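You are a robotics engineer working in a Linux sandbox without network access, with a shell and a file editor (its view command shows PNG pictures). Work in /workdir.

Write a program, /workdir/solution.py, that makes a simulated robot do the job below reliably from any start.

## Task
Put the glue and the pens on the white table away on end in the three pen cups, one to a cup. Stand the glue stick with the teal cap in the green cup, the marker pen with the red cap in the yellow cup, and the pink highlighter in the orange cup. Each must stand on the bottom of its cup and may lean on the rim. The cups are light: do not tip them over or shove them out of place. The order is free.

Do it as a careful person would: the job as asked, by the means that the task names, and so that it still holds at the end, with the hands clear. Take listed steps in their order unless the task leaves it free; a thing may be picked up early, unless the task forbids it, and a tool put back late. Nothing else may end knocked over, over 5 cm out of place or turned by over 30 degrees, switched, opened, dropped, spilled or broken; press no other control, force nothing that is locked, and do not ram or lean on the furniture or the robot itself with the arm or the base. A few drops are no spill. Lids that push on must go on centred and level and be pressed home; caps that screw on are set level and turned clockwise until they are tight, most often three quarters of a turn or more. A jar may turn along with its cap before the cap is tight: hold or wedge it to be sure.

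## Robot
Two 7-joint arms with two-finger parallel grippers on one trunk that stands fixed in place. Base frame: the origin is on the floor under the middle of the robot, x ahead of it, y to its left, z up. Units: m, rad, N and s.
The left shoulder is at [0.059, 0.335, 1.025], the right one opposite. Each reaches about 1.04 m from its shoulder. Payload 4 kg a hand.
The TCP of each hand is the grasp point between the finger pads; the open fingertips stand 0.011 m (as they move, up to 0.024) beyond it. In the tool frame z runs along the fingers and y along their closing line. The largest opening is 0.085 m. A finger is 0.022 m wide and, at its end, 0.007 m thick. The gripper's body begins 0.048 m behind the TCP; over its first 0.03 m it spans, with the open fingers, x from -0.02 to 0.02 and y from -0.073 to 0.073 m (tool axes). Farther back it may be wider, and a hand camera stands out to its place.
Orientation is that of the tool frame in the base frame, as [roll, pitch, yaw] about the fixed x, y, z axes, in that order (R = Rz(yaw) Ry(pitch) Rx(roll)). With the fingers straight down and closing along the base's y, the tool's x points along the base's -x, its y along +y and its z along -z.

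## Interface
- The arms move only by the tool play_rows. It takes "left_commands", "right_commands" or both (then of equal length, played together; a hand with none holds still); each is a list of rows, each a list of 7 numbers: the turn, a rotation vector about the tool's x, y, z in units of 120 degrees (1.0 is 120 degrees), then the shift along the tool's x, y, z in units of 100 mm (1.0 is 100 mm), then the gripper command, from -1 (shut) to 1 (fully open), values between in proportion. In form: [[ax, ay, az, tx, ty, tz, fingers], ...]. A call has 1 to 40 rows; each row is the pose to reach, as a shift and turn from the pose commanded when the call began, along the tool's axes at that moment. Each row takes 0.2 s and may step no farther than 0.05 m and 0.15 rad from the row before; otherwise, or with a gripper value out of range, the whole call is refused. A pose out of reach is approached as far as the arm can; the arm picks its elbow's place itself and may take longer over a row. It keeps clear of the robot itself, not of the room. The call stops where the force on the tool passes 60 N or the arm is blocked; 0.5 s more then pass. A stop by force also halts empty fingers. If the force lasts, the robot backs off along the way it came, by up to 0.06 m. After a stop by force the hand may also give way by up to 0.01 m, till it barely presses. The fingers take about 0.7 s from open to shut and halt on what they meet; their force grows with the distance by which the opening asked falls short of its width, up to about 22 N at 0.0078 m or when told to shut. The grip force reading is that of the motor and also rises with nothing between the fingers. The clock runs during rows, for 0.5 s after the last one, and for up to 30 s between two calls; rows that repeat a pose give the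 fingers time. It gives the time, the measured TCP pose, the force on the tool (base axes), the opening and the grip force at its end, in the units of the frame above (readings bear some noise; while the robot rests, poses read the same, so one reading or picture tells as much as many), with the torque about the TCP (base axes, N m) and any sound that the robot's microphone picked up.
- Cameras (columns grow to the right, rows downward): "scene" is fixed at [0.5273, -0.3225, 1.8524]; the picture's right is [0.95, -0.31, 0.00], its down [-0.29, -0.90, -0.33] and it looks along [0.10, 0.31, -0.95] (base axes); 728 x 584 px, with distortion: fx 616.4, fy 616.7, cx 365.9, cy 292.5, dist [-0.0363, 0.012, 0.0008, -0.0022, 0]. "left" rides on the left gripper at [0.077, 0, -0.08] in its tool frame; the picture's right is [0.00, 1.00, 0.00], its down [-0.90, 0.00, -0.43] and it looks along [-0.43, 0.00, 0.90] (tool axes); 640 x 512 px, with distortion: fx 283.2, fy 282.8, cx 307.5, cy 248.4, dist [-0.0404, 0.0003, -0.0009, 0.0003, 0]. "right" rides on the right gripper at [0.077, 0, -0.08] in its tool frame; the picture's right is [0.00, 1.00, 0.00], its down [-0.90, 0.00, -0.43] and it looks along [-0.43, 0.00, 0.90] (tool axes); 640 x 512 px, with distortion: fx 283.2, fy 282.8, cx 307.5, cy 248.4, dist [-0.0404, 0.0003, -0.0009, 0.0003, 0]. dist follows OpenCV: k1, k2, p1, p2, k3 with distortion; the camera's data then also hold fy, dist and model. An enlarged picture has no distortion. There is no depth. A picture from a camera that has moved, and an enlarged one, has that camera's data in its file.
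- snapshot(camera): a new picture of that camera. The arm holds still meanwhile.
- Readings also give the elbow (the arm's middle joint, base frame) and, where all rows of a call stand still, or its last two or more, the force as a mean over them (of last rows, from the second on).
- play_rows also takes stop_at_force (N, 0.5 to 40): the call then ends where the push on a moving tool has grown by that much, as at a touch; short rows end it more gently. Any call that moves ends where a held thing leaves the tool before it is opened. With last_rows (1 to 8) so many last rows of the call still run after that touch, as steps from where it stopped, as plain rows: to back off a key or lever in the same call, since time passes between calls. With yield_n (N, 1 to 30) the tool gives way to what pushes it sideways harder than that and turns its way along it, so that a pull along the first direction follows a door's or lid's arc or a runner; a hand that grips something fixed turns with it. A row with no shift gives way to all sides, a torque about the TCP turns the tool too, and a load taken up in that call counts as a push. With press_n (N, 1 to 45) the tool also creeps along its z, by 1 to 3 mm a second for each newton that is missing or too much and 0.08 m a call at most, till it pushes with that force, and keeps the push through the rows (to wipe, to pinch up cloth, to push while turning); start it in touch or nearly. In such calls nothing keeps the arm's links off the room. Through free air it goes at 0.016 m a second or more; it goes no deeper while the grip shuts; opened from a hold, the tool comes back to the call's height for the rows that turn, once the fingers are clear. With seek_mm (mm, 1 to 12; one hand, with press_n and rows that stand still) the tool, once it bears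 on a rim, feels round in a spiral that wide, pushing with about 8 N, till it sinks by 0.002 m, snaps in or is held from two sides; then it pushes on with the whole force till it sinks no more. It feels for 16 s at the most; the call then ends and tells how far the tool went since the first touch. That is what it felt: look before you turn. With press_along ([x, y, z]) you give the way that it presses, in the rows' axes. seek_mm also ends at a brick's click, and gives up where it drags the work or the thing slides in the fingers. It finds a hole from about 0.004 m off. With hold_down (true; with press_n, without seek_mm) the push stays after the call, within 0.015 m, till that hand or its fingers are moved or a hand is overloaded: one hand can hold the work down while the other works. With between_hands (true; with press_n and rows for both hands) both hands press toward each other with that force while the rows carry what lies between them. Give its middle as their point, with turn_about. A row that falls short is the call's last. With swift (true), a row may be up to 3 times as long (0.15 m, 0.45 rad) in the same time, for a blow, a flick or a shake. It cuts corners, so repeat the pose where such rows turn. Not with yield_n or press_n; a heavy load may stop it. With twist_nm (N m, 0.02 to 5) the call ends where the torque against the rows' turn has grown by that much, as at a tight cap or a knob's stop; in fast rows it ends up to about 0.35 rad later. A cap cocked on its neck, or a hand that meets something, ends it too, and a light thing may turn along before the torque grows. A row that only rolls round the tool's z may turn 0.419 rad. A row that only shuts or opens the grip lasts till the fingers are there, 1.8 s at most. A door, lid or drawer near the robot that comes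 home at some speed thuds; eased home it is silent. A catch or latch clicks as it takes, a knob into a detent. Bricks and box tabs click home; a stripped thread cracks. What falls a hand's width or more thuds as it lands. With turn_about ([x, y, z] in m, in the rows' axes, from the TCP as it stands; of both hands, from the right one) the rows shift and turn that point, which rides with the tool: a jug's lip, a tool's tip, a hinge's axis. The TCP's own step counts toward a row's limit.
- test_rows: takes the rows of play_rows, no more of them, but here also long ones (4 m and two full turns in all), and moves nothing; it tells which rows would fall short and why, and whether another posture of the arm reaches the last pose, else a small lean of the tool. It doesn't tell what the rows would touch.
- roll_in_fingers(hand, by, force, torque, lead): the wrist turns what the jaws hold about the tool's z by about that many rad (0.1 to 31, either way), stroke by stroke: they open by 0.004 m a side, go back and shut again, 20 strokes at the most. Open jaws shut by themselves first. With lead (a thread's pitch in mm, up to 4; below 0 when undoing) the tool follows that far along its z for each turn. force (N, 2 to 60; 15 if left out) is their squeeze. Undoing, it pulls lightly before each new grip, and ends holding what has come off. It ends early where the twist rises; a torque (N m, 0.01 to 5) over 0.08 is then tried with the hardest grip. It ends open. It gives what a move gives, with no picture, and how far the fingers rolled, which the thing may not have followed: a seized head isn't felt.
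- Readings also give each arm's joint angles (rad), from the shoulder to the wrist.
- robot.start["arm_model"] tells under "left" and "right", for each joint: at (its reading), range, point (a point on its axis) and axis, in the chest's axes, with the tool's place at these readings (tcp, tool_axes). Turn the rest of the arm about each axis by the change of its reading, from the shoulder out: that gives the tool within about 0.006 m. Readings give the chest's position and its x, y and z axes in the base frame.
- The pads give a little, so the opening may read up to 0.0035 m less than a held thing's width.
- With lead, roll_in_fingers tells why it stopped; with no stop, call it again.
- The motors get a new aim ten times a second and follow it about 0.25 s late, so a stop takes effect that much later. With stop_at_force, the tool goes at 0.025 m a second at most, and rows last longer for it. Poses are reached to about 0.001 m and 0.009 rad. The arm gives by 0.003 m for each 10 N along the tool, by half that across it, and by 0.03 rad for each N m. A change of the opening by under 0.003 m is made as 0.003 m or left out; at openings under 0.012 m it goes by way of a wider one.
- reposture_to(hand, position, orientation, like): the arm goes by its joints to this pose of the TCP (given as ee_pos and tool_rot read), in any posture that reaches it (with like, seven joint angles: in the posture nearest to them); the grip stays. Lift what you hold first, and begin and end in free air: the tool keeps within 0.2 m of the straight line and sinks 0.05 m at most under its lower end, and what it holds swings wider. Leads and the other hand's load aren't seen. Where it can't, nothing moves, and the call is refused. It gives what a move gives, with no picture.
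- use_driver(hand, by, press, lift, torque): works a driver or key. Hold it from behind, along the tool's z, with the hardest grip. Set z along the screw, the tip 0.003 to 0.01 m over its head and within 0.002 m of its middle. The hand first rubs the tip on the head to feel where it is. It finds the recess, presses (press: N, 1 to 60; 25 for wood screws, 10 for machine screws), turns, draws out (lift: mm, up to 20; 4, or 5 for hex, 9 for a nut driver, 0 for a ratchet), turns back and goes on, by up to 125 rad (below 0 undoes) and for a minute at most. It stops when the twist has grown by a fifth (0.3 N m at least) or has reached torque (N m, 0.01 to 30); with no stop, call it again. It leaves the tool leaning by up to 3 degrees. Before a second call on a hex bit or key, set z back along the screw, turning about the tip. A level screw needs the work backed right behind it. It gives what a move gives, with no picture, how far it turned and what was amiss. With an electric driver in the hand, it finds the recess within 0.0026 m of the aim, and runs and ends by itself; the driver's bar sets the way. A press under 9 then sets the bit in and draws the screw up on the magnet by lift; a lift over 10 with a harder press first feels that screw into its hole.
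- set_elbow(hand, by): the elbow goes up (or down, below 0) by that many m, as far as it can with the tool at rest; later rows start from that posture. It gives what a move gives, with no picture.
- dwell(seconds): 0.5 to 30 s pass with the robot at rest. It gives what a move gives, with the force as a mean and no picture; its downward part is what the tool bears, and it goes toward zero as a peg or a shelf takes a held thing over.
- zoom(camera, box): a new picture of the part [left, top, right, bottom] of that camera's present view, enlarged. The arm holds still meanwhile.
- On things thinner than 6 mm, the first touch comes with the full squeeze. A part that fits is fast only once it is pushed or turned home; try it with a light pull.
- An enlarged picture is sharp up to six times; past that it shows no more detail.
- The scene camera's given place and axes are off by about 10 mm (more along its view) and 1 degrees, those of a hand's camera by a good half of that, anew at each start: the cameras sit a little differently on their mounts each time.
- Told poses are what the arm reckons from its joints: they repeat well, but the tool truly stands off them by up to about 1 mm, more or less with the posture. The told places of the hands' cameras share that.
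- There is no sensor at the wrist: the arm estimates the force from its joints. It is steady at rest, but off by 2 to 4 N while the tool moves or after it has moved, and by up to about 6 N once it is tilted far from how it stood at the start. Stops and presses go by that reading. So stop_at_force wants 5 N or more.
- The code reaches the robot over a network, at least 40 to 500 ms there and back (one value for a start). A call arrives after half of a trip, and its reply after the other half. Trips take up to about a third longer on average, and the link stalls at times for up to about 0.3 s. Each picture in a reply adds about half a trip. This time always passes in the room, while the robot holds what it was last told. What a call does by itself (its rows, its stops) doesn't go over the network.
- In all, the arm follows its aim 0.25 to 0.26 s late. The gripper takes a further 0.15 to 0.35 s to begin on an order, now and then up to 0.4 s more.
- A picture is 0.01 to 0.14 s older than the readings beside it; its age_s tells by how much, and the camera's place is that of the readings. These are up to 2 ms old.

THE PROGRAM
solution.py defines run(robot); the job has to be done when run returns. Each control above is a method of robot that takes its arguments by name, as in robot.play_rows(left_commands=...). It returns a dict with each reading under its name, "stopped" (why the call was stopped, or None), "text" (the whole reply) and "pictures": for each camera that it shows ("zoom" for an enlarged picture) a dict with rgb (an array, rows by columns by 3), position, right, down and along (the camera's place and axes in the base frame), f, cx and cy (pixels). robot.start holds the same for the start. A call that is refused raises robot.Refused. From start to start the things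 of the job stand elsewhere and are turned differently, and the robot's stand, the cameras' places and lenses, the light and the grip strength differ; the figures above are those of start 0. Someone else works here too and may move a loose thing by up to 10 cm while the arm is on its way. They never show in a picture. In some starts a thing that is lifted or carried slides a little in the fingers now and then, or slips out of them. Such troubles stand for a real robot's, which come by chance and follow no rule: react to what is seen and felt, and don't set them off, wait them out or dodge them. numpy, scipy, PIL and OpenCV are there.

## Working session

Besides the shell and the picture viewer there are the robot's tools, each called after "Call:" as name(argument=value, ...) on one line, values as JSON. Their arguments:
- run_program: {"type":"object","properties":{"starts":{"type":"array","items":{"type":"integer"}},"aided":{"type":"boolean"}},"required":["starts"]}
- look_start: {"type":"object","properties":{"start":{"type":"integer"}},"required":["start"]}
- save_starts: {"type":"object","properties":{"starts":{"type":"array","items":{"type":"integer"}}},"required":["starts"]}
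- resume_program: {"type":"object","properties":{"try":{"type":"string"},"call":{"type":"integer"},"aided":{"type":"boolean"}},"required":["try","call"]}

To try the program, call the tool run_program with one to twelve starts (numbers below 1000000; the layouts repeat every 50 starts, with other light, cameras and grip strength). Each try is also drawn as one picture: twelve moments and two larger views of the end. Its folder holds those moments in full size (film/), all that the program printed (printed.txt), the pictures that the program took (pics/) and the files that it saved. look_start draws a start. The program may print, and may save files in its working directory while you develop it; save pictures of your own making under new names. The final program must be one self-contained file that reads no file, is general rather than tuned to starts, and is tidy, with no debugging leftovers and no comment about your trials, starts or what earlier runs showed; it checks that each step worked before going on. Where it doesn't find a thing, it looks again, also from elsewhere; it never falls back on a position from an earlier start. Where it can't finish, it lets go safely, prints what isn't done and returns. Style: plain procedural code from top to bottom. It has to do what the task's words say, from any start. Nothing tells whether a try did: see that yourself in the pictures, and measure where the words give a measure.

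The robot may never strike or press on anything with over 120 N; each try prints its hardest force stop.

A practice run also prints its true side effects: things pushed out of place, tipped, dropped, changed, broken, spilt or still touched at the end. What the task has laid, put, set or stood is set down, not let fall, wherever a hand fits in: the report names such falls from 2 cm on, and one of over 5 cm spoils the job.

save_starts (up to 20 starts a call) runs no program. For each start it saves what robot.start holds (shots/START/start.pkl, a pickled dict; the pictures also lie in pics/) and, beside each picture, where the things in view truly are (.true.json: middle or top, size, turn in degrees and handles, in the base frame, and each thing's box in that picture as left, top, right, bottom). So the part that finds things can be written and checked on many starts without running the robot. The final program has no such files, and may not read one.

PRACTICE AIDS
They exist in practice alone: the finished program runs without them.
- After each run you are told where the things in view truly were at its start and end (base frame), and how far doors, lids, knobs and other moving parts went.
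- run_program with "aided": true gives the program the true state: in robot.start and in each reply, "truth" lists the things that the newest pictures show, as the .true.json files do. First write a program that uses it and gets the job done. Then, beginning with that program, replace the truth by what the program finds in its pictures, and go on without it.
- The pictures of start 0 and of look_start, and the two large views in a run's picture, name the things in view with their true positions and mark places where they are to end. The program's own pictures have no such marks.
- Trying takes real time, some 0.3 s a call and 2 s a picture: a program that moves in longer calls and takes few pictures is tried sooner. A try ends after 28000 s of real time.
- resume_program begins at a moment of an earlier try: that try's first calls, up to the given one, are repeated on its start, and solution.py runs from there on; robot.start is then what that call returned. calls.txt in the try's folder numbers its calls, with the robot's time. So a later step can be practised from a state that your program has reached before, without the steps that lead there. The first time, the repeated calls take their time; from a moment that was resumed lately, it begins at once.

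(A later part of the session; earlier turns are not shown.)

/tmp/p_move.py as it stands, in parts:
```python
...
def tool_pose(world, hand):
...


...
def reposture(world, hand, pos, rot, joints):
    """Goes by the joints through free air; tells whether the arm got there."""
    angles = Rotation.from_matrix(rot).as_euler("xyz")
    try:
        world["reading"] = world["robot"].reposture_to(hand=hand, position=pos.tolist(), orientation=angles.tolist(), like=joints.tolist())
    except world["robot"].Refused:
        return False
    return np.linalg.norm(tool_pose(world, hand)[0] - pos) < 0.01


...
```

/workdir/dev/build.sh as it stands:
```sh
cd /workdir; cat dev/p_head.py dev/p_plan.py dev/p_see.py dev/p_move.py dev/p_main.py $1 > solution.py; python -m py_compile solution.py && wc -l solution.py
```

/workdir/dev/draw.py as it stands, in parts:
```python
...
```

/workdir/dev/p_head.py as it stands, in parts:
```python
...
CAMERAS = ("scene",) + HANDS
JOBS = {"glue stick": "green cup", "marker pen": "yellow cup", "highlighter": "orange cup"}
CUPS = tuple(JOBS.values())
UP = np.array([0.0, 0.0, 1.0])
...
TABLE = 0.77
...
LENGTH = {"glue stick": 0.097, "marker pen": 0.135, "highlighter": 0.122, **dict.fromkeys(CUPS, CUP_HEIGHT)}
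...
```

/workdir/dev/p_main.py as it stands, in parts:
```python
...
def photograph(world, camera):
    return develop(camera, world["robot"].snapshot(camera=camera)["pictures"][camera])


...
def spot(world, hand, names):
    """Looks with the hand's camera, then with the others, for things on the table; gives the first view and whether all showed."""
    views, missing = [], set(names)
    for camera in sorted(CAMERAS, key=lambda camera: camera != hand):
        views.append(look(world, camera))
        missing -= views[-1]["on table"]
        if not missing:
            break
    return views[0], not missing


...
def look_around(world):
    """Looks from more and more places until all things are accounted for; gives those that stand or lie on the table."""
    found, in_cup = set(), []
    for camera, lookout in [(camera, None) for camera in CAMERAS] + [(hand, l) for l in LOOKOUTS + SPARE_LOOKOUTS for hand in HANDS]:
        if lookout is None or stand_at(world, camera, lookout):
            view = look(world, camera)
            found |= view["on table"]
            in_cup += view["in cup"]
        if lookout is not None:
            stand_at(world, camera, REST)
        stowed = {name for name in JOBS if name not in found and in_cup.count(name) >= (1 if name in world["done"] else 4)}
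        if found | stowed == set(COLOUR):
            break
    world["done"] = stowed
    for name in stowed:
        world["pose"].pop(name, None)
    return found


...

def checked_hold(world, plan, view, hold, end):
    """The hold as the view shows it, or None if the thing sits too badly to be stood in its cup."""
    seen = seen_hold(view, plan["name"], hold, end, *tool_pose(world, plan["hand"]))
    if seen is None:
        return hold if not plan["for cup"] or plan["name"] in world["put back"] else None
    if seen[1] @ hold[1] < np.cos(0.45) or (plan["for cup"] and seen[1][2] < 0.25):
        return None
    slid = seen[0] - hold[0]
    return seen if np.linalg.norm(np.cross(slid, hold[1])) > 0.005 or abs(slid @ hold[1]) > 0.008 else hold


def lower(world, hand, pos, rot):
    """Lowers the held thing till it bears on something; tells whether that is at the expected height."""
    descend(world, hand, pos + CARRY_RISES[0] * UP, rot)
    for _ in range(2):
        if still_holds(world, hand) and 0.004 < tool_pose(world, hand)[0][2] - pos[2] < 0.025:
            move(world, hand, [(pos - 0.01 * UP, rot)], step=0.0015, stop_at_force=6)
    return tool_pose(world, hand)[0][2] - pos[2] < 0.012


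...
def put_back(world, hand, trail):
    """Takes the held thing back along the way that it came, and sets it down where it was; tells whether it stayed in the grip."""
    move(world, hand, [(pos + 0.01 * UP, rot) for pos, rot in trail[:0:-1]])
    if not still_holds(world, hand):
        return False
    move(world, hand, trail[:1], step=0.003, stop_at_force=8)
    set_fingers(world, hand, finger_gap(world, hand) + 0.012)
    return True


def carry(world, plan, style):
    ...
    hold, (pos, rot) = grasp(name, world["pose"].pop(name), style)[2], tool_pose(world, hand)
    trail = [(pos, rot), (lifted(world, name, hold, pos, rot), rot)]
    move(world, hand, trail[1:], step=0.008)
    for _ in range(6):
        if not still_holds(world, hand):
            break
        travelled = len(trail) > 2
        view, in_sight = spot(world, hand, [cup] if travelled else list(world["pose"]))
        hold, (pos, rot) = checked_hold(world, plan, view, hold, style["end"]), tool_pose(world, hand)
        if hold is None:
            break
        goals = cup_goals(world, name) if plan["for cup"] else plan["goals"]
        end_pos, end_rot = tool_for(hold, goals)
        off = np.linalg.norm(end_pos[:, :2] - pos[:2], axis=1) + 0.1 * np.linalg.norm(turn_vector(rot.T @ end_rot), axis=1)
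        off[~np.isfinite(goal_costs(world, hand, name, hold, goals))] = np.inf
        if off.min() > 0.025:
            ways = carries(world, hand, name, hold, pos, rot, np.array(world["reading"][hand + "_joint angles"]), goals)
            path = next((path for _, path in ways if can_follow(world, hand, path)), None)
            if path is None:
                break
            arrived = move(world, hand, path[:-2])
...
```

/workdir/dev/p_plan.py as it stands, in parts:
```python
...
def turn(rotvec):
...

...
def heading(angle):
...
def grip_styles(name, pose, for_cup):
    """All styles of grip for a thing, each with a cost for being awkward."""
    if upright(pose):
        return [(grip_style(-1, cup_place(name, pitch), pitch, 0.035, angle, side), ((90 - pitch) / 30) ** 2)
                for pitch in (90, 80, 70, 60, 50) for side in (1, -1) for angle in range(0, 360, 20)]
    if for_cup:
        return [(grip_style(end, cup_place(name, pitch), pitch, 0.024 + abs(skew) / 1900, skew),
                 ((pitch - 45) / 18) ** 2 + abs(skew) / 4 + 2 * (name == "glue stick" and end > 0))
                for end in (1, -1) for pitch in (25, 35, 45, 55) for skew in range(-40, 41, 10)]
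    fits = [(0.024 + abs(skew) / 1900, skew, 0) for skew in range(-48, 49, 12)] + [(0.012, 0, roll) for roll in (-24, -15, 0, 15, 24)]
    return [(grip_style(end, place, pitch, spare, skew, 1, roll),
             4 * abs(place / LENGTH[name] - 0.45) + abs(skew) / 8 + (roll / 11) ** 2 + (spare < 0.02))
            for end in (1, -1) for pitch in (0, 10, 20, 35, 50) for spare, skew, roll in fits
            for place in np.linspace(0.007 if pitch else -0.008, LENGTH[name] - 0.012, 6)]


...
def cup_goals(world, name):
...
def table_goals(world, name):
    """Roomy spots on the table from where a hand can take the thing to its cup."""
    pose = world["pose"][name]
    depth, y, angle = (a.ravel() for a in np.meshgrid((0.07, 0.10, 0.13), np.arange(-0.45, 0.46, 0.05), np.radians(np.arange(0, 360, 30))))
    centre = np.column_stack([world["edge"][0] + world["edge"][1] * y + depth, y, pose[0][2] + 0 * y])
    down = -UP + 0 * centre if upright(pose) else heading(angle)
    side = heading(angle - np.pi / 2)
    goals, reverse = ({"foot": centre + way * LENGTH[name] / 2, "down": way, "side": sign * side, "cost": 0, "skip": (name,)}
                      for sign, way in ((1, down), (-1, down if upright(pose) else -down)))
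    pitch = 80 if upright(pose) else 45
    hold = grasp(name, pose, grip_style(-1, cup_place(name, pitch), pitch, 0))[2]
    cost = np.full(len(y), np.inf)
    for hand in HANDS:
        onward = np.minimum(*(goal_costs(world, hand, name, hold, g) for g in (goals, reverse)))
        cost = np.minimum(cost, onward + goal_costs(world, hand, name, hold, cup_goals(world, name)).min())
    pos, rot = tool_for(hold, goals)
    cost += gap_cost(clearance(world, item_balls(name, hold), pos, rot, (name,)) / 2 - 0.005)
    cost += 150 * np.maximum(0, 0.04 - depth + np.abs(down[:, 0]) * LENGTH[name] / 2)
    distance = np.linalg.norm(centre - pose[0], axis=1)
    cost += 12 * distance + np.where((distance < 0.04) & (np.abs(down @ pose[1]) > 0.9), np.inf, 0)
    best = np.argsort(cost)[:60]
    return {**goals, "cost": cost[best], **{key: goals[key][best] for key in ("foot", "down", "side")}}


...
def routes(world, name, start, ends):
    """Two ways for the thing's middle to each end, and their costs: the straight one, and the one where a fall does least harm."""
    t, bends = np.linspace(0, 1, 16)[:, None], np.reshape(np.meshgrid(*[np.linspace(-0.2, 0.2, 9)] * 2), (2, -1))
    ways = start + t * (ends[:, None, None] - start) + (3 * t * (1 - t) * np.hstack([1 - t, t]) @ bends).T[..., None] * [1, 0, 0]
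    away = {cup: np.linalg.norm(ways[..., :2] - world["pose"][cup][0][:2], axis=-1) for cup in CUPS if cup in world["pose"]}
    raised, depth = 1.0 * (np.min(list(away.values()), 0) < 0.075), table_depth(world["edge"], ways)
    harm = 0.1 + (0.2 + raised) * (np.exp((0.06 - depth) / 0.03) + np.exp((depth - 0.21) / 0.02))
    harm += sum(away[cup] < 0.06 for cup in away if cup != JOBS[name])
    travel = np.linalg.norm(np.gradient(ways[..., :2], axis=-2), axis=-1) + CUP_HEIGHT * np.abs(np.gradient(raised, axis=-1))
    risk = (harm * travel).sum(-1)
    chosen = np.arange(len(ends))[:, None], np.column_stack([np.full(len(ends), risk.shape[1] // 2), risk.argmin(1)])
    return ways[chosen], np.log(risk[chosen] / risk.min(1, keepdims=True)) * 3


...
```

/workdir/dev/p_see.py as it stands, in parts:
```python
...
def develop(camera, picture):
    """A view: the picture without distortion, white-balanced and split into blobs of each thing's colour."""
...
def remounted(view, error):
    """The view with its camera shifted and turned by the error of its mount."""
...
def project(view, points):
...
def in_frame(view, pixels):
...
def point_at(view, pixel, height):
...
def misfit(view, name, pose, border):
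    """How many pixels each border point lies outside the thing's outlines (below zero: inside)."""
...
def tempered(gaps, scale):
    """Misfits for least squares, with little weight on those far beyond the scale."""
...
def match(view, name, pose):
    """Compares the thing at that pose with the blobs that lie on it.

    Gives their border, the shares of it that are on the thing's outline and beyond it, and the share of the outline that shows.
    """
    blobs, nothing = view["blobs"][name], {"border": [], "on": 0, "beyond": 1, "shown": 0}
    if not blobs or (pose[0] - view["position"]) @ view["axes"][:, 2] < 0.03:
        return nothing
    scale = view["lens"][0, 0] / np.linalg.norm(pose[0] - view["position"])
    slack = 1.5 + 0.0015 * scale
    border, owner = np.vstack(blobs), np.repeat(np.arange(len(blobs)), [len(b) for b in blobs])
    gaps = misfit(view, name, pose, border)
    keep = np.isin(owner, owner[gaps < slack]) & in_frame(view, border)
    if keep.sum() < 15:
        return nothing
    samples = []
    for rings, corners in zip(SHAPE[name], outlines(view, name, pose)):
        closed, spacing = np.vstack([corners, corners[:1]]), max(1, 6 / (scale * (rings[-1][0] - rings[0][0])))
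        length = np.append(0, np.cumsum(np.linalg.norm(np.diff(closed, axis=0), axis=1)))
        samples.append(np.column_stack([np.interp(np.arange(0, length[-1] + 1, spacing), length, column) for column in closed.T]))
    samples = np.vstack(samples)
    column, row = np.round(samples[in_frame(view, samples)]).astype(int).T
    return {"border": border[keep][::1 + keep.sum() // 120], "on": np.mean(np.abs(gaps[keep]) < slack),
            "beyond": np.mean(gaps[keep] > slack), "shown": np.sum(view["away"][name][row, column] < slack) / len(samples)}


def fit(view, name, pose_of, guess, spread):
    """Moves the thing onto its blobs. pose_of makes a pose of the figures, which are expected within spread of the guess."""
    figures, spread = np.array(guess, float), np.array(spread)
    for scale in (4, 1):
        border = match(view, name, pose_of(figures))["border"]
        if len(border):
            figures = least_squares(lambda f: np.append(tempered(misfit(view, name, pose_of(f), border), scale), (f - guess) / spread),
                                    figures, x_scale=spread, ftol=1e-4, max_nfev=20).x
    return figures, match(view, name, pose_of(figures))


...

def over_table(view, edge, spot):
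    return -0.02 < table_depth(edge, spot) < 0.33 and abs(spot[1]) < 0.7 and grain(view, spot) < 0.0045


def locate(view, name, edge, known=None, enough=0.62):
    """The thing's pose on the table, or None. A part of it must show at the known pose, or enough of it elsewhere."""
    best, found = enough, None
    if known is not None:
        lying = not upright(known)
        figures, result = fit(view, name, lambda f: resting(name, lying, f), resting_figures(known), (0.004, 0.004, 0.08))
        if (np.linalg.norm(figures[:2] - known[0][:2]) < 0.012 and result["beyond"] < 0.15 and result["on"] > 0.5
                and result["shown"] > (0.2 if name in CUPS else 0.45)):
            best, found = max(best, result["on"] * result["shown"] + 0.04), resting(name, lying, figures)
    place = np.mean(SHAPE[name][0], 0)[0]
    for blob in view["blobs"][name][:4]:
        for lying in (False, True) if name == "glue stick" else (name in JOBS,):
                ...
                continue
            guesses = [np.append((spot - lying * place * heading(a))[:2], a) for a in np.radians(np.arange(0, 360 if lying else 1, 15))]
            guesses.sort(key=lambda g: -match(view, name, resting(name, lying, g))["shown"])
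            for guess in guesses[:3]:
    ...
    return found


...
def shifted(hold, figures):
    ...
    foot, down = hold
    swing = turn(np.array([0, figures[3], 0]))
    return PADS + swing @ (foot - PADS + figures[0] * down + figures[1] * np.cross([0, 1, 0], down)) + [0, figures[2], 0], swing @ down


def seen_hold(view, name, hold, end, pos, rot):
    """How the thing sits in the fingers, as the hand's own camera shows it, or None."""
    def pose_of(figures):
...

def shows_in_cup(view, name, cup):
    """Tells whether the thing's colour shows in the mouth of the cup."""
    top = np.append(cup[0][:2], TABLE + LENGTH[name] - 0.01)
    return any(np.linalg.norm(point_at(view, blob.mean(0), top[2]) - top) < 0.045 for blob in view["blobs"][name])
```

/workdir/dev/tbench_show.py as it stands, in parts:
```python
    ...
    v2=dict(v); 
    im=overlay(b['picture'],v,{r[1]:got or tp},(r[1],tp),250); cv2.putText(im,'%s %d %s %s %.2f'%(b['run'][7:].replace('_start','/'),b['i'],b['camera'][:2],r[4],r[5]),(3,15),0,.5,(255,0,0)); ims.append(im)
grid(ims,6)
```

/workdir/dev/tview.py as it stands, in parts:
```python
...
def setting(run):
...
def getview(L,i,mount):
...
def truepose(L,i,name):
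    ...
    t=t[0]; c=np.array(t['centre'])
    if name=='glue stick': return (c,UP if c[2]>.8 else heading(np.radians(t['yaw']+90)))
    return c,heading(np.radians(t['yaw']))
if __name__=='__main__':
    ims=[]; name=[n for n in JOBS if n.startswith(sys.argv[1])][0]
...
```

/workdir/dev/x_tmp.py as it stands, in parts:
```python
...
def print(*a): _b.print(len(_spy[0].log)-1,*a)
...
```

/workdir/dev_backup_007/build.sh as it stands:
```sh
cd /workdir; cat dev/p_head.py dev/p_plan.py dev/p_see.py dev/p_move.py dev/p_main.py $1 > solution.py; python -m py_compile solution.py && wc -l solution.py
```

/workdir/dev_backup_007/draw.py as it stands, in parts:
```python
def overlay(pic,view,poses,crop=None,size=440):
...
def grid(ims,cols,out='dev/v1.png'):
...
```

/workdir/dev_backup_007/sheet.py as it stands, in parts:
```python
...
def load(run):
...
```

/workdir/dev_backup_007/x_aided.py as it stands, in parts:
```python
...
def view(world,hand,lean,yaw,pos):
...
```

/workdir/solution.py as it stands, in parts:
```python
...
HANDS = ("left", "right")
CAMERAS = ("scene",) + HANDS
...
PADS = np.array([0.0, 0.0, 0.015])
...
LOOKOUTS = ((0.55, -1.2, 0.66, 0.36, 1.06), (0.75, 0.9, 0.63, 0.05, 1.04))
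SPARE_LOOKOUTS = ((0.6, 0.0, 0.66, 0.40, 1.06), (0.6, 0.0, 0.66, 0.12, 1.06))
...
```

```bash
cd /workdir && cat > dev/tcap.py <<'E'
from tview import *
ims=[]
for run,a,b in (('runs/013_start59',52,72),('runs/013_start69',52,72)):
    L,N,mount,edge=setting(run); k=0
    for i in range(a,b):
        if L[i][0]!='snapshot': continue
        t=[t for t in L[i][2]['truth'] if t['name']=='glue stick']
        if not t or abs(t[0]['centre'][2]-.822)>.003: continue
        p,v=getview(L,i,mount); cup=(np.append(t[0]['centre'][:2],.815),UP)
        if not in_frame(v,project(v,cup[0])) or k>=6: continue
        k+=1; im=overlay(p,v,{'glue stick':(cup[0]+[0,0,9],UP)},('green cup',cup),230)
        cv2.putText(im,'%s %d %s %s'%(run[-2:],i,v['camera'],shows_in_cup(v,'glue stick',cup)),(3,15),0,.5,(255,0,0)); ims.append(im)
grid(ims,6)
E
python dev/tcap.py
```

```text
(no output)
```

View /workdir/dev/v1.png

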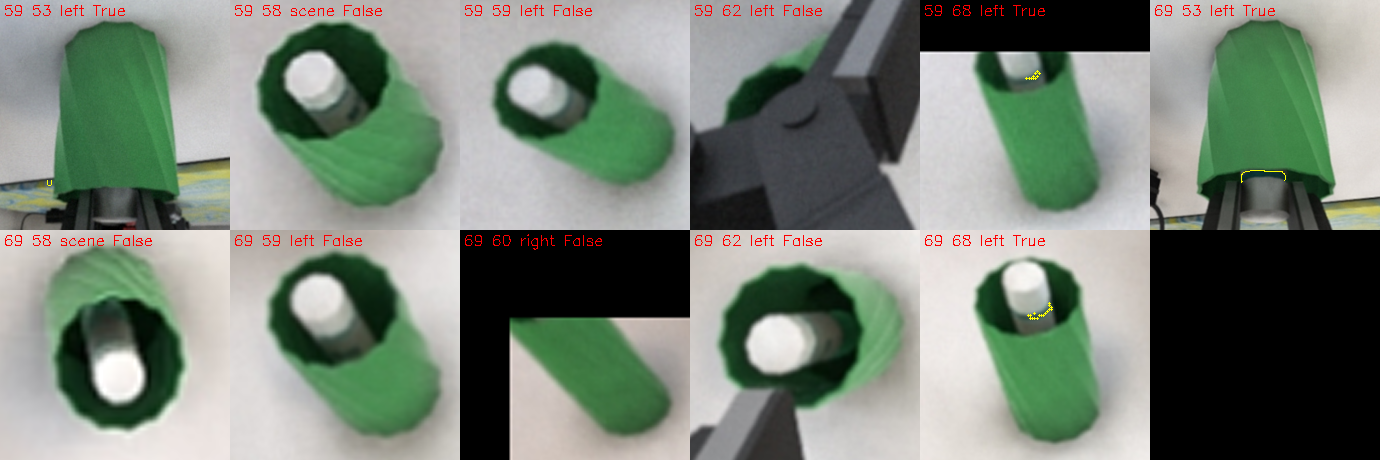

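```bash
cd /workdir && cat > dev/thold_make.py <<'E'
from tview import *
out=[]
for run in sorted(glob.glob('runs/00[6-9]_start*')+glob.glob('runs/01[1-9]_start*')):
    if not os.path.exists(run+'/notes.pkl'): continue
    L,N,mount,edge=setting(run); hand=None
    for j,w,d in N:
        if w=='go_above': hand=d['hand']; style=d['style']
        if w!='seen_hold': continue
        i=max(i for i in range(j+1) if L[i][0]=='snapshot' and L[i][1]['camera']==hand)
        t=[t for t in L[i][2].get('truth') or [] if t['name']==d['name']]
        if t: out.append({**d,'run':run,'i':i,'camera':hand,'picture':L[i][2]['pictures'][hand],'mount':mount[hand],'truth':t[0],'style':style})
pickle.dump(out,open('dev/hold.pkl','wb')); print(len(out))
E
python dev/thold_make.py
cat > dev/thold.py <<'E'
from tview import *
from multiprocessing import Pool
H=pickle.load(open('dev/hold.pkl','rb'))
def pose_for(h,hold): return h['pos']+h['rot']@(hold[0]-hold[1]*LENGTH[h['name']]/2), h['end']*h['rot']@hold[1]
def err(h,hold):
    c,a=pose_for(h,hold); t=h['truth']; tilt=np.degrees(np.arccos(min(1,abs(a[2]))))
    tt=t['tilt'] if h['name']=='glue stick' else 90-t['tilt']
    tt=abs((tt+90)%180-90)
    return 1000*np.linalg.norm(c-t['centre']),abs(tilt-tt)
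def one(j):
    h=H[j]; v=remounted(develop(h['camera'],h['picture']),h['mount'])
    seen=seen_hold(v,h['name'],h['hold'],h['end'],h['pos'],h['rot'])
    sc=lambda hold:(lambda m:m['on']*m['shown'])(match(v,h['name'],pose_for(h,hold)))
    return (j,h['name'][:4],err(h,h['hold']),sc(h['hold']),None if seen is None else err(h,seen),None if seen is None else sc(seen))
if __name__=='__main__':
    with Pool(2) as p: R=p.map(one,range(len(H)),8)
    for n in ('glue','mark','high'):
        r=[x for x in R if x[1]==n and x[4]]; e0=np.array([x[2] for x in r]); e1=np.array([x[4] for x in r])
        print(n,len(r),'none',sum(x[1]==n and not x[4] for x in R),'assumed mm/deg 50,90,max',np.percentile(e0,[50,90,100],axis=0).T.round(1).tolist(),'seen',np.percentile(e1,[50,90,100],axis=0).T.round(1).tolist())
    for x in R:
        if x[4] is None or x[4][1]>8 or x[4][0]>7 or x[2][1]>10 or x[2][0]>8:
            h=H[x[0]]; print(x[0],h['run'][6:].replace('_start','/'),h['i'],x[1],'e%d p%.0f d%.0f'%(h['end'],np.degrees(h['style']['pitch']),1000*h['style'].get('place',0)),'assumed %.0fmm %.0f° s%.2f'%(*x[2],x[3]),'| seen','None' if x[4] is None else '%.0fmm %.0f° s%.2f'%(*x[4],x[5]))
E
OMP_NUM_THREADS=1 OPENBLAS_NUM_THREADS=1 python dev/thold.py
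```

```text
289
glue 137 none 2 assumed mm/deg 50,90,max [[1.3, 2.7, 15.7], [0.2, 1.0, 19.4]] seen [[1.8, 4.5, 9.2], [0.9, 3.9, 19.8]]
mark 71 none 1 assumed mm/deg 50,90,max [[1.5, 2.9, 5.7], [0.3, 17.9, 89.7]] seen [[1.6, 2.7, 5.5], [0.8, 17.1, 89.0]]
high 78 none 0 assumed mm/deg 50,90,max [[1.6, 4.1, 20.4], [0.6, 41.7, 89.9]] seen [[1.4, 2.7, 11.7], [0.8, 40.8, 89.9]]
2 06/1 70 mark e1 p45 d0 assumed 1mm 18° s0.70 | seen 0mm 17° s0.69
3 06/1 122 high e-1 p35 d0 assumed 1mm 18° s0.95 | seen 1mm 17° s0.95
19 07/0 96 high e1 p25 d0 assumed 1mm 18° s1.00 | seen 1mm 17° s1.00
25 07/16 70 high e-1 p50 d0 assumed 10mm 1° s0.46 | seen 5mm 8° s0.92
43 07/4 58 high e-1 p35 d0 assumed 1mm 36° s1.00 | seen 1mm 36° s1.00
53 07/8 83 high e1 p55 d0 assumed 6mm 22° s0.75 | seen 1mm 21° s1.00
56 08/11 106 mark e-1 p35 d0 assumed 3mm 18° s0.79 | seen 3mm 17° s0.81
65 08/12 167 high e-1 p45 d0 assumed 1mm 18° s0.92 | seen 1mm 18° s0.93
66 08/12 209 high e-1 p35 d0 assumed 1mm 19° s0.96 | seen 2mm 18° s0.96
67 08/12 251 high e-1 p45 d0 assumed 3mm 54° s0.77 | seen 1mm 54° s0.92
68 08/12 293 high e-1 p45 d0 assumed 0mm 54° s0.95 | seen 1mm 54° s0.95
69 08/12 335 high e-1 p35 d0 assumed 20mm 18° s0.42 | seen 12mm 6° s0.61
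70 08/12 377 high e-1 p25 d0 assumed 1mm 18° s0.98 | seen 2mm 16° s1.00
78 08/5 94 high e1 p45 d0 assumed 2mm 90° s0.92 | seen 2mm 90° s0.93
85 08/5 190 glue e-1 p25 d0 assumed 10mm 0° s0.12 | seen 7mm 1° s0.45
92 08/9 124 high e1 p25 d0 assumed 3mm 72° s0.99 | seen 3mm 71° s1.00
93 08/9 142 high e1 p45 d0 assumed 3mm 72° s0.89 | seen 2mm 72° s0.88
98 09/52 65 mark e-1 p35 d22 assumed 2mm 90° s0.90 | seen 2mm 89° s0.89
99 09/52 82 mark e1 p45 d24 assumed 1mm 54° s0.87 | seen 2mm 54° s0.88
109 09/61 109 high e1 p50 d7 assumed 1mm 54° s0.93 | seen 0mm 53° s0.97
110 09/61 113 high e1 p50 d7 assumed 1mm 53° s0.97 | seen 1mm 52° s1.00
111 09/61 130 high e1 p45 d19 assumed 1mm 54° s1.00 | seen 2mm 53° s1.00
116 09/61 237 glue e1 p20 d7 assumed 2mm 1° s0.20 | seen None
127 09/62 221 mark e1 p45 d24 assumed 1mm 18° s0.87 | seen 1mm 18° s0.93
130 09/62 260 high e-1 p45 d19 assumed 1mm 37° s0.94 | seen 2mm 36° s0.96
145 11/55 179 mark e-1 p45 d24 assumed 0mm 18° s0.73 | seen 1mm 17° s0.75
151 11/57 68 high e-1 p45 d19 assumed 3mm 24° s0.88 | seen 1mm 24° s1.00
163 11/62 82 high e-1 p45 d19 assumed 2mm 36° s0.89 | seen 1mm 35° s0.89
167 11/62 161 mark e1 p50 d30 assumed 1mm 17° s0.75 | seen 1mm 16° s0.77
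170 11/62 202 mark e1 p35 d22 assumed 1mm 54° s0.88 | seen 1mm 53° s0.94
172 11/62 239 mark e-1 p50 d7 assumed 2mm 21° s0.80 | seen 3mm 20° s0.81
173 11/62 257 mark e-1 p35 d22 assumed 1mm 19° s0.77 | seen 0mm 16° s0.89
182 12/10 54 mark e1 p45 d24 assumed 96mm 1° s0.03 | seen None
198 12/15 31 glue e-1 p60 d6 assumed 16mm 3° s0.56 | seen 9mm 3° s0.98
224 12/6 64 mark e-1 p45 d24 assumed 3mm 36° s0.91 | seen 2mm 36° s0.90
241 13/67 94 glue e-1 p35 d69 assumed 1mm 0° s0.32 | seen None
252 13/67 225 glue e-1 p50 d54 assumed 1mm 0° s0.62 | seen 2mm 17° s0.84
253 13/67 229 glue e-1 p50 d54 assumed 2mm 19° s0.95 | seen 2mm 18° s0.98
254 13/67 234 glue e-1 p50 d54 assumed 3mm 19° s0.89 | seen 3mm 19° s0.89
255 13/67 239 glue e-1 p50 d54 assumed 2mm 19° s0.89 | seen 2mm 20° s0.89
256 13/67 244 glue e-1 p50 d54 assumed 2mm 19° s0.97 | seen 2mm 19° s0.97
257 13/67 249 glue e-1 p50 d54 assumed 3mm 19° s0.72 | seen 3mm 19° s0.75
260 13/67 294 glue e-1 p35 d54 assumed 1mm 0° s0.53 | seen 2mm 10° s0.72
261 13/67 298 glue e-1 p35 d54 assumed 3mm 10° s0.71 | seen 3mm 10° s0.72
272 13/67 432 glue e-1 p35 d38 assumed 1mm 0° s0.76 | seen 1mm 11° s0.67
```

```bash
cd /workdir && cat > dev/thold_show.py <<'E'
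from thold import *
ims=[]
for j in map(int,sys.argv[1:]):
    h=H[j]; v=remounted(develop(h['camera'],h['picture']),h['mount']); p=pose_for(h,h['hold'])
    im=overlay(h['picture'],v,{h['name']:p},(h['name'],p),340); cv2.putText(im,'%d e%d p%.0f d%.0f'%(j,h['end'],np.degrees(h['style']['pitch']),1000*h['style'].get('place',0)),(3,15),0,.5,(255,0,0)); ims.append(im)
grid(ims,4)
E
python - <<'E'
import pickle
H=pickle.load(open('/workdir/dev/hold.pkl','rb')); print([j for j,h in enumerate(H) if '009_start61' in h['run'] and h['i']>=297])
E
python dev/thold_show.py 85 116 241 252 260 272 198 119
```

```text
[120, 121, 122, 123]
```

View /workdir/dev/v1.png

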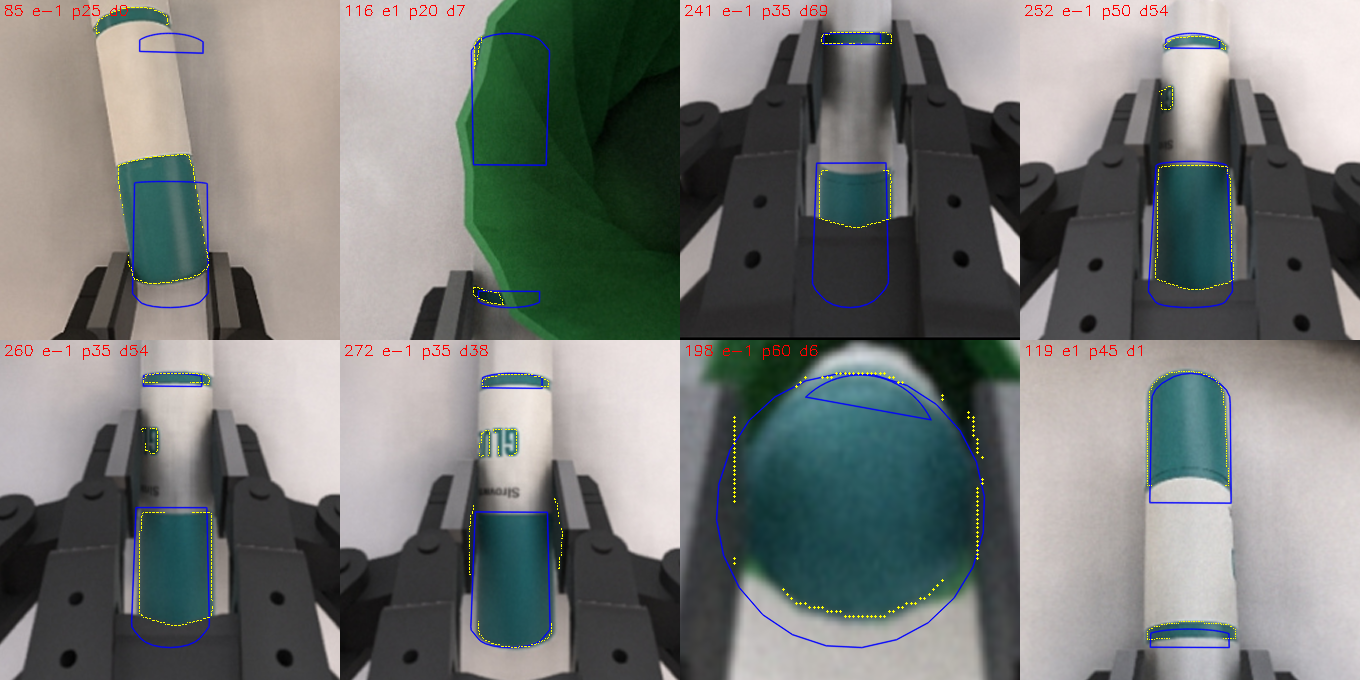

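```bash
cd /workdir && python - <<'E'
s=open('dev/p_main.py').read()
a=s.index('def checked_hold('); b=s.index('def lower(')
s=s[:a]+'''def checked_hold(world, plan, view, hold, end):
    """The hold as the view shows it, or None if the thing sits too badly to be stood in its cup."""
    seen = seen_hold(view, plan["name"], hold, end, *tool_pose(world, plan["hand"]))
    if seen is None:
        return hold if plan["name"] in world["put back"] else None
    if seen[1] @ hold[1] < np.cos(0.45) or seen[1][2] < 0.25:
        return None
    slid = seen[0] - hold[0]
    return seen if np.linalg.norm(np.cross(slid, hold[1])) > 0.005 or abs(slid @ hold[1]) > 0.008 else hold


'''+s[b:]
s=s.replace('''        hold, (pos, rot) = checked_hold(world, plan, view, hold, style["end"]), tool_pose(world, hand)
        if hold is None:
            break
        goals = cup_goals(world, name) if plan["for cup"] else plan["goals"]
''','''        (pos, rot), goals = tool_pose(world, hand), plan["goals"]
        if plan["for cup"]:
            hold, goals = checked_hold(world, plan, view, hold, style["end"]), cup_goals(world, name)
        if hold is None:
            break
''')
open('dev/p_main.py','w').write(s)
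s=open('dev/p_see.py').read()
a=s.index('def shows_in_cup(')
s=s[:a]+'''def shows_in_cup(view, name, cup):
    """Tells whether the thing's colour, or the glue stick's white foot, shows in the mouth of the cup."""
    top = np.append(cup[0][:2], TABLE + LENGTH[name] - 0.01)
    if any(np.linalg.norm(point_at(view, blob.mean(0), top[2]) - top) < 0.045 for blob in view["blobs"][name]):
        return True
    mouth = project(view, top + np.sqrt(np.linspace(0, 1, 100))[:, None] * heading(2.4 * np.arange(100)) * 0.022)
    if name != "glue stick" or not in_frame(view, mouth).all():
        return False
    column, row = np.round(mouth).astype(int).T
    return 0.1 < view["white"][row, column].mean() < 0.6
'''
open('dev/p_see.py','w').write(s)
E
cat > dev/tcap2.py <<'E'
from tview import *
from collections import Counter
from multiprocessing import Pool
def one(run):
    L,N,mount,edge=setting(run); C=Counter(); bad=[]
    for j,w,d in N:
        if w!='observe' or j<16 or 'green cup' not in d['pose']: continue
        i=max(i for i in range(j+1) if L[i][0]=='snapshot'); t=[t for t in L[i][2]['truth'] if t['name']=='glue stick']
        if not t or (i%2 and '013' not in run): continue
        cup=d['pose']['green cup']; c=np.array(t[0]['centre']); dist=np.linalg.norm(c[:2]-cup[0][:2])
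        state='in' if dist<.025 and c[2]<.826 else 'out' if dist>.1 else None
        if state is None: continue
        p,v=getview(L,i,mount)
        if not in_frame(v,project(v,cup[0]+[0,0,.045])): continue
        got=bool(shows_in_cup(v,'glue stick',cup)); C[state,got]+=1
        if got!=(state=='in'): bad.append((i,v['camera'][:2],state))
    return run[5:],dict(C),bad[:8]
if __name__=='__main__':
    with Pool(2) as p:
        for r in p.map(one,['runs/013_start59','runs/013_start69','runs/013_start67','runs/011_start62','runs/011_start55','runs/012_start6','runs/012_start19','runs/012_start13'],1): print(*r)
E
OMP_NUM_THREADS=1 OPENBLAS_NUM_THREADS=1 python dev/tcap2.py
```

```text
013_start59 {('out', False): 4, ('in', True): 13, ('in', False): 6} [(62, 'le', 'in'), (90, 'ri', 'in'), (99, 'le', 'in'), (135, 'ri', 'in'), (138, 'ri', 'in'), (147, 'le', 'in')]
013_start69 {('out', False): 4, ('in', True): 15} []
013_start67 {('out', False): 78} []
011_start62 {('out', False): 22, ('out', True): 1, ('in', True): 1} [(184, 'sc', 'out')]
011_start55 {('out', False): 3, ('in', True): 11, ('in', False): 2} [(218, 'ri', 'in'), (222, 'ri', 'in')]
012_start6 {('out', False): 1, ('in', True): 5, ('in', False): 1} [(96, 'ri', 'in')]
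012_start19 {('out', False): 3, ('in', True): 4} []
012_start13 {('out', False): 2, ('in', True): 4, ('in', False): 1} [(100, 'ri', 'in')]
```

```bash
cd /workdir && sh dev/build.sh && awk 'length>130{print FILENAME": "FNR": "length}' dev/p_*.py; python -m pyflakes solution.py 2>&1 | head; python - <<'E'
import ast,re
src=open('/workdir/solution.py').read(); t=ast.parse(src)
names=[n.name for n in t.body if isinstance(n,ast.FunctionDef)]+[x.id for n in t.body if isinstance(n,ast.Assign) for tg in n.targets for x in ast.walk(tg) if isinstance(x,ast.Name)]
print([n for n in names if len(re.findall(r'\b'+n+r'\b',src))<2])
for f in t.body:
    if isinstance(f,ast.FunctionDef):
        st={x.id for x in ast.walk(f) if isinstance(x,ast.Name) and isinstance(x.ctx,ast.Store)}|{a.arg for a in f.args.args}
        ld={x.id for x in ast.walk(f) if isinstance(x,ast.Name) and isinstance(x.ctx,ast.Load)}
        if st-ld-{'_'}: print(f.name,'unused',st-ld-{'_'})
        if st&set(names): print(f.name,'shadows',st&set(names))
E
```

```text
1011 solution.py
dev/p_main.py: 68: 131
dev/p_main.py: 104: 133
dev/p_main.py: 231: 131
dev/p_move.py: 58: 139
dev/p_plan.py: 209: 134
dev/p_plan.py: 251: 139
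dev/p_plan.py: 282: 131
dev/p_see.py: 119: 135
dev/p_see.py: 154: 136
dev/p_see.py: 205: 135
python3.13: No module named pyflakes
['run']
over_table shadows {'spot'}
locate shadows {'spot'}
enlarge shadows {'spot'}
```

```bash
cd /workdir && python - <<'E'
import re
def sub(f,pairs):
    s=open(f).read()
    for a,b in pairs:
        assert a in s,(f,a); s=s.replace(a,b)
    open(f,'w').write(s)
s=open('dev/p_main.py').read(); s=re.sub(r'\bspot\(world','look_for(world',s); open('dev/p_main.py','w').write(s)
sub('dev/p_main.py',[
('''"""Looks with the hand's camera, then with the others, for things on the table; gives the first view and whether all showed."""''',
 '''"""Looks for things on the table with the hand's camera, then with the others; gives the first view and whether all showed."""'''.replace("on the table ","")),
('''    for camera, lookout in [(camera, None) for camera in CAMERAS] + [(hand, l) for l in LOOKOUTS + SPARE_LOOKOUTS for hand in HANDS]:
''','''    farther = [(hand, lookout) for lookout in LOOKOUTS + SPARE_LOOKOUTS for hand in HANDS]
    for camera, lookout in [(camera, None) for camera in CAMERAS] + farther:
'''),
('''"""Takes the held thing back along the way that it came, and sets it down where it was; tells whether it stayed in the grip."""''',
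 '''"""Takes the held thing back the way that it came and sets it down where it was; tells whether it stayed in the grip."""'''),
])
sub('dev/p_move.py',[
('''    angles = Rotation.from_matrix(rot).as_euler("xyz")
    try:
        world["reading"] = world["robot"].reposture_to(hand=hand, position=pos.tolist(), orientation=angles.tolist(), like=joints.tolist())
    except world["robot"].Refused:
''','''    robot, angles = world["robot"], Rotation.from_matrix(rot).as_euler("xyz")
    try:
        world["reading"] = robot.reposture_to(hand=hand, position=pos.tolist(), orientation=angles.tolist(), like=joints.tolist())
    except robot.Refused:
''')])
sub('dev/p_plan.py',[
('''    fits = [(0.024 + abs(skew) / 1900, skew, 0) for skew in range(-48, 49, 12)] + [(0.012, 0, roll) for roll in (-24, -15, 0, 15, 24)]
''','''    fits = [(0.024 + abs(skew) / 1900, skew, 0) for skew in range(-48, 49, 12)]
    fits += [(0.012, 0, roll) for roll in (-24, -15, 0, 15, 24)]
'''),
('''    depth, y, angle = (a.ravel() for a in np.meshgrid((0.07, 0.10, 0.13), np.arange(-0.45, 0.46, 0.05), np.radians(np.arange(0, 360, 30))))
''','''    grid = np.meshgrid((0.07, 0.10, 0.13), np.arange(-0.45, 0.46, 0.05), np.radians(np.arange(0, 360, 30)))
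    depth, y, angle = (a.ravel() for a in grid)
'''),
('''"""Two ways for the thing's middle to each end, and their costs: the straight one, and the one where a fall does least harm."""''',
 '''"""Two ways for the thing's middle to each end, with costs: the straight one, and the one where a fall does least harm."""'''),
])
sub('dev/p_see.py',[
('''        if len(border):
            figures = least_squares(lambda f: np.append(tempered(misfit(view, name, pose_of(f), border), scale), (f - guess) / spread),
                                    figures, x_scale=spread, ftol=1e-4, max_nfev=20).x
''','''        if len(border):
            figures = least_squares(strain, figures, args=(border, scale), x_scale=spread, ftol=1e-4, max_nfev=20).x
'''),
('''    figures, spread = np.array(guess, float), np.array(spread)
    for scale in (4, 1):
''','''    def strain(figures, border, scale):
        return np.append(tempered(misfit(view, name, pose_of(figures), border), scale), (figures - guess) / spread)

    figures, spread = np.array(guess, float), np.array(spread)
    for scale in (4, 1):
'''),
('''            guesses = [np.append((spot - lying * place * heading(a))[:2], a) for a in np.radians(np.arange(0, 360 if lying else 1, 15))]
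''','''            angles = np.radians(np.arange(0, 360, 15)) if lying else np.zeros(1)
            guesses = [np.append((spot - lying * place * heading(angle))[:2], angle) for angle in angles]
'''),
('''    swing = turn(np.array([0, figures[3], 0]))
    return PADS + swing @ (foot - PADS + figures[0] * down + figures[1] * np.cross([0, 1, 0], down)) + [0, figures[2], 0], swing @ down
''','''    swing = turn(np.array([0, figures[3], 0]))
    slide = figures[0] * down + figures[1] * np.cross([0, 1, 0], down) + [0, figures[2], 0]
    return PADS + swing @ (foot - PADS + slide), swing @ down
'''),
('''    Gives their border, the shares of it that are on the thing's outline and beyond it, and the share of the outline that shows.
''','''    Gives their border, the shares of it that are on the thing's outline and beyond it, and the share of the outline that shows.
    A part that is only a few pixels long counts for less in that share.
'''),
('''def over_table(view, edge, spot):
''','''def over_table(view, edge, spot):
    """Tells whether the spot lies over the free strip of the table, and near enough to be made out."""
'''),
])
E
sh dev/build.sh && awk 'length>130{print FILENAME": "FNR": "length}' dev/p_*.py; OMP_NUM_THREADS=1 OPENBLAS_NUM_THREADS=1 python dev/tbench.py | grep -v "cut\|held"; mkdir -p dev_backup_014 && cp dev/p_*.py solution.py dev_backup_014/; grep -n "open(\|pickle\|truth\|import " solution.py
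```

```text
1020 solution.py
glue lying far               {'ok': 2, 'none': 5, 'wrong': 17} score 0.65/0.67 err 2.4
glue lying mid               {'ok': 22, 'none': 1, 'wrong': 2} score 0.82/1.00 err 1.6
glue lying near              {'ok': 4} score 0.95/1.00 err 2.2
glue up far                  {'ok': 18} score 0.89/0.92 err 1.3
glue up mid                  {'ok': 32, 'none': 5} score 0.85/0.87 err 1.0
glue up near                 {'ok': 15} score 0.78/0.80 err 1.2
high lying far               {'ok': 41, 'none': 12, 'wrong': 1} score 0.87/1.00 err 3.0
high lying mid               {'ok': 65, 'none': 4} score 1.00/1.00 err 1.8
high lying near              {'ok': 7} score 1.00/1.00 err 1.7
mark lying far               {'ok': 56, 'none': 4, 'wrong': 1} score 0.75/0.88 err 2.4
mark lying mid               {'ok': 94, 'none': 12, 'wrong': 1} score 0.83/0.93 err 2.0
mark lying near              {'ok': 9, 'none': 1} score 0.86/0.93 err 2.2
61s
2:import cv2
3:import numpy as np
4:from scipy.ndimage import maximum_filter1d
5:from scipy.optimize import least_squares
6:from scipy.spatial.transform import Rotation
7:from scipy.stats import theilslopes
```

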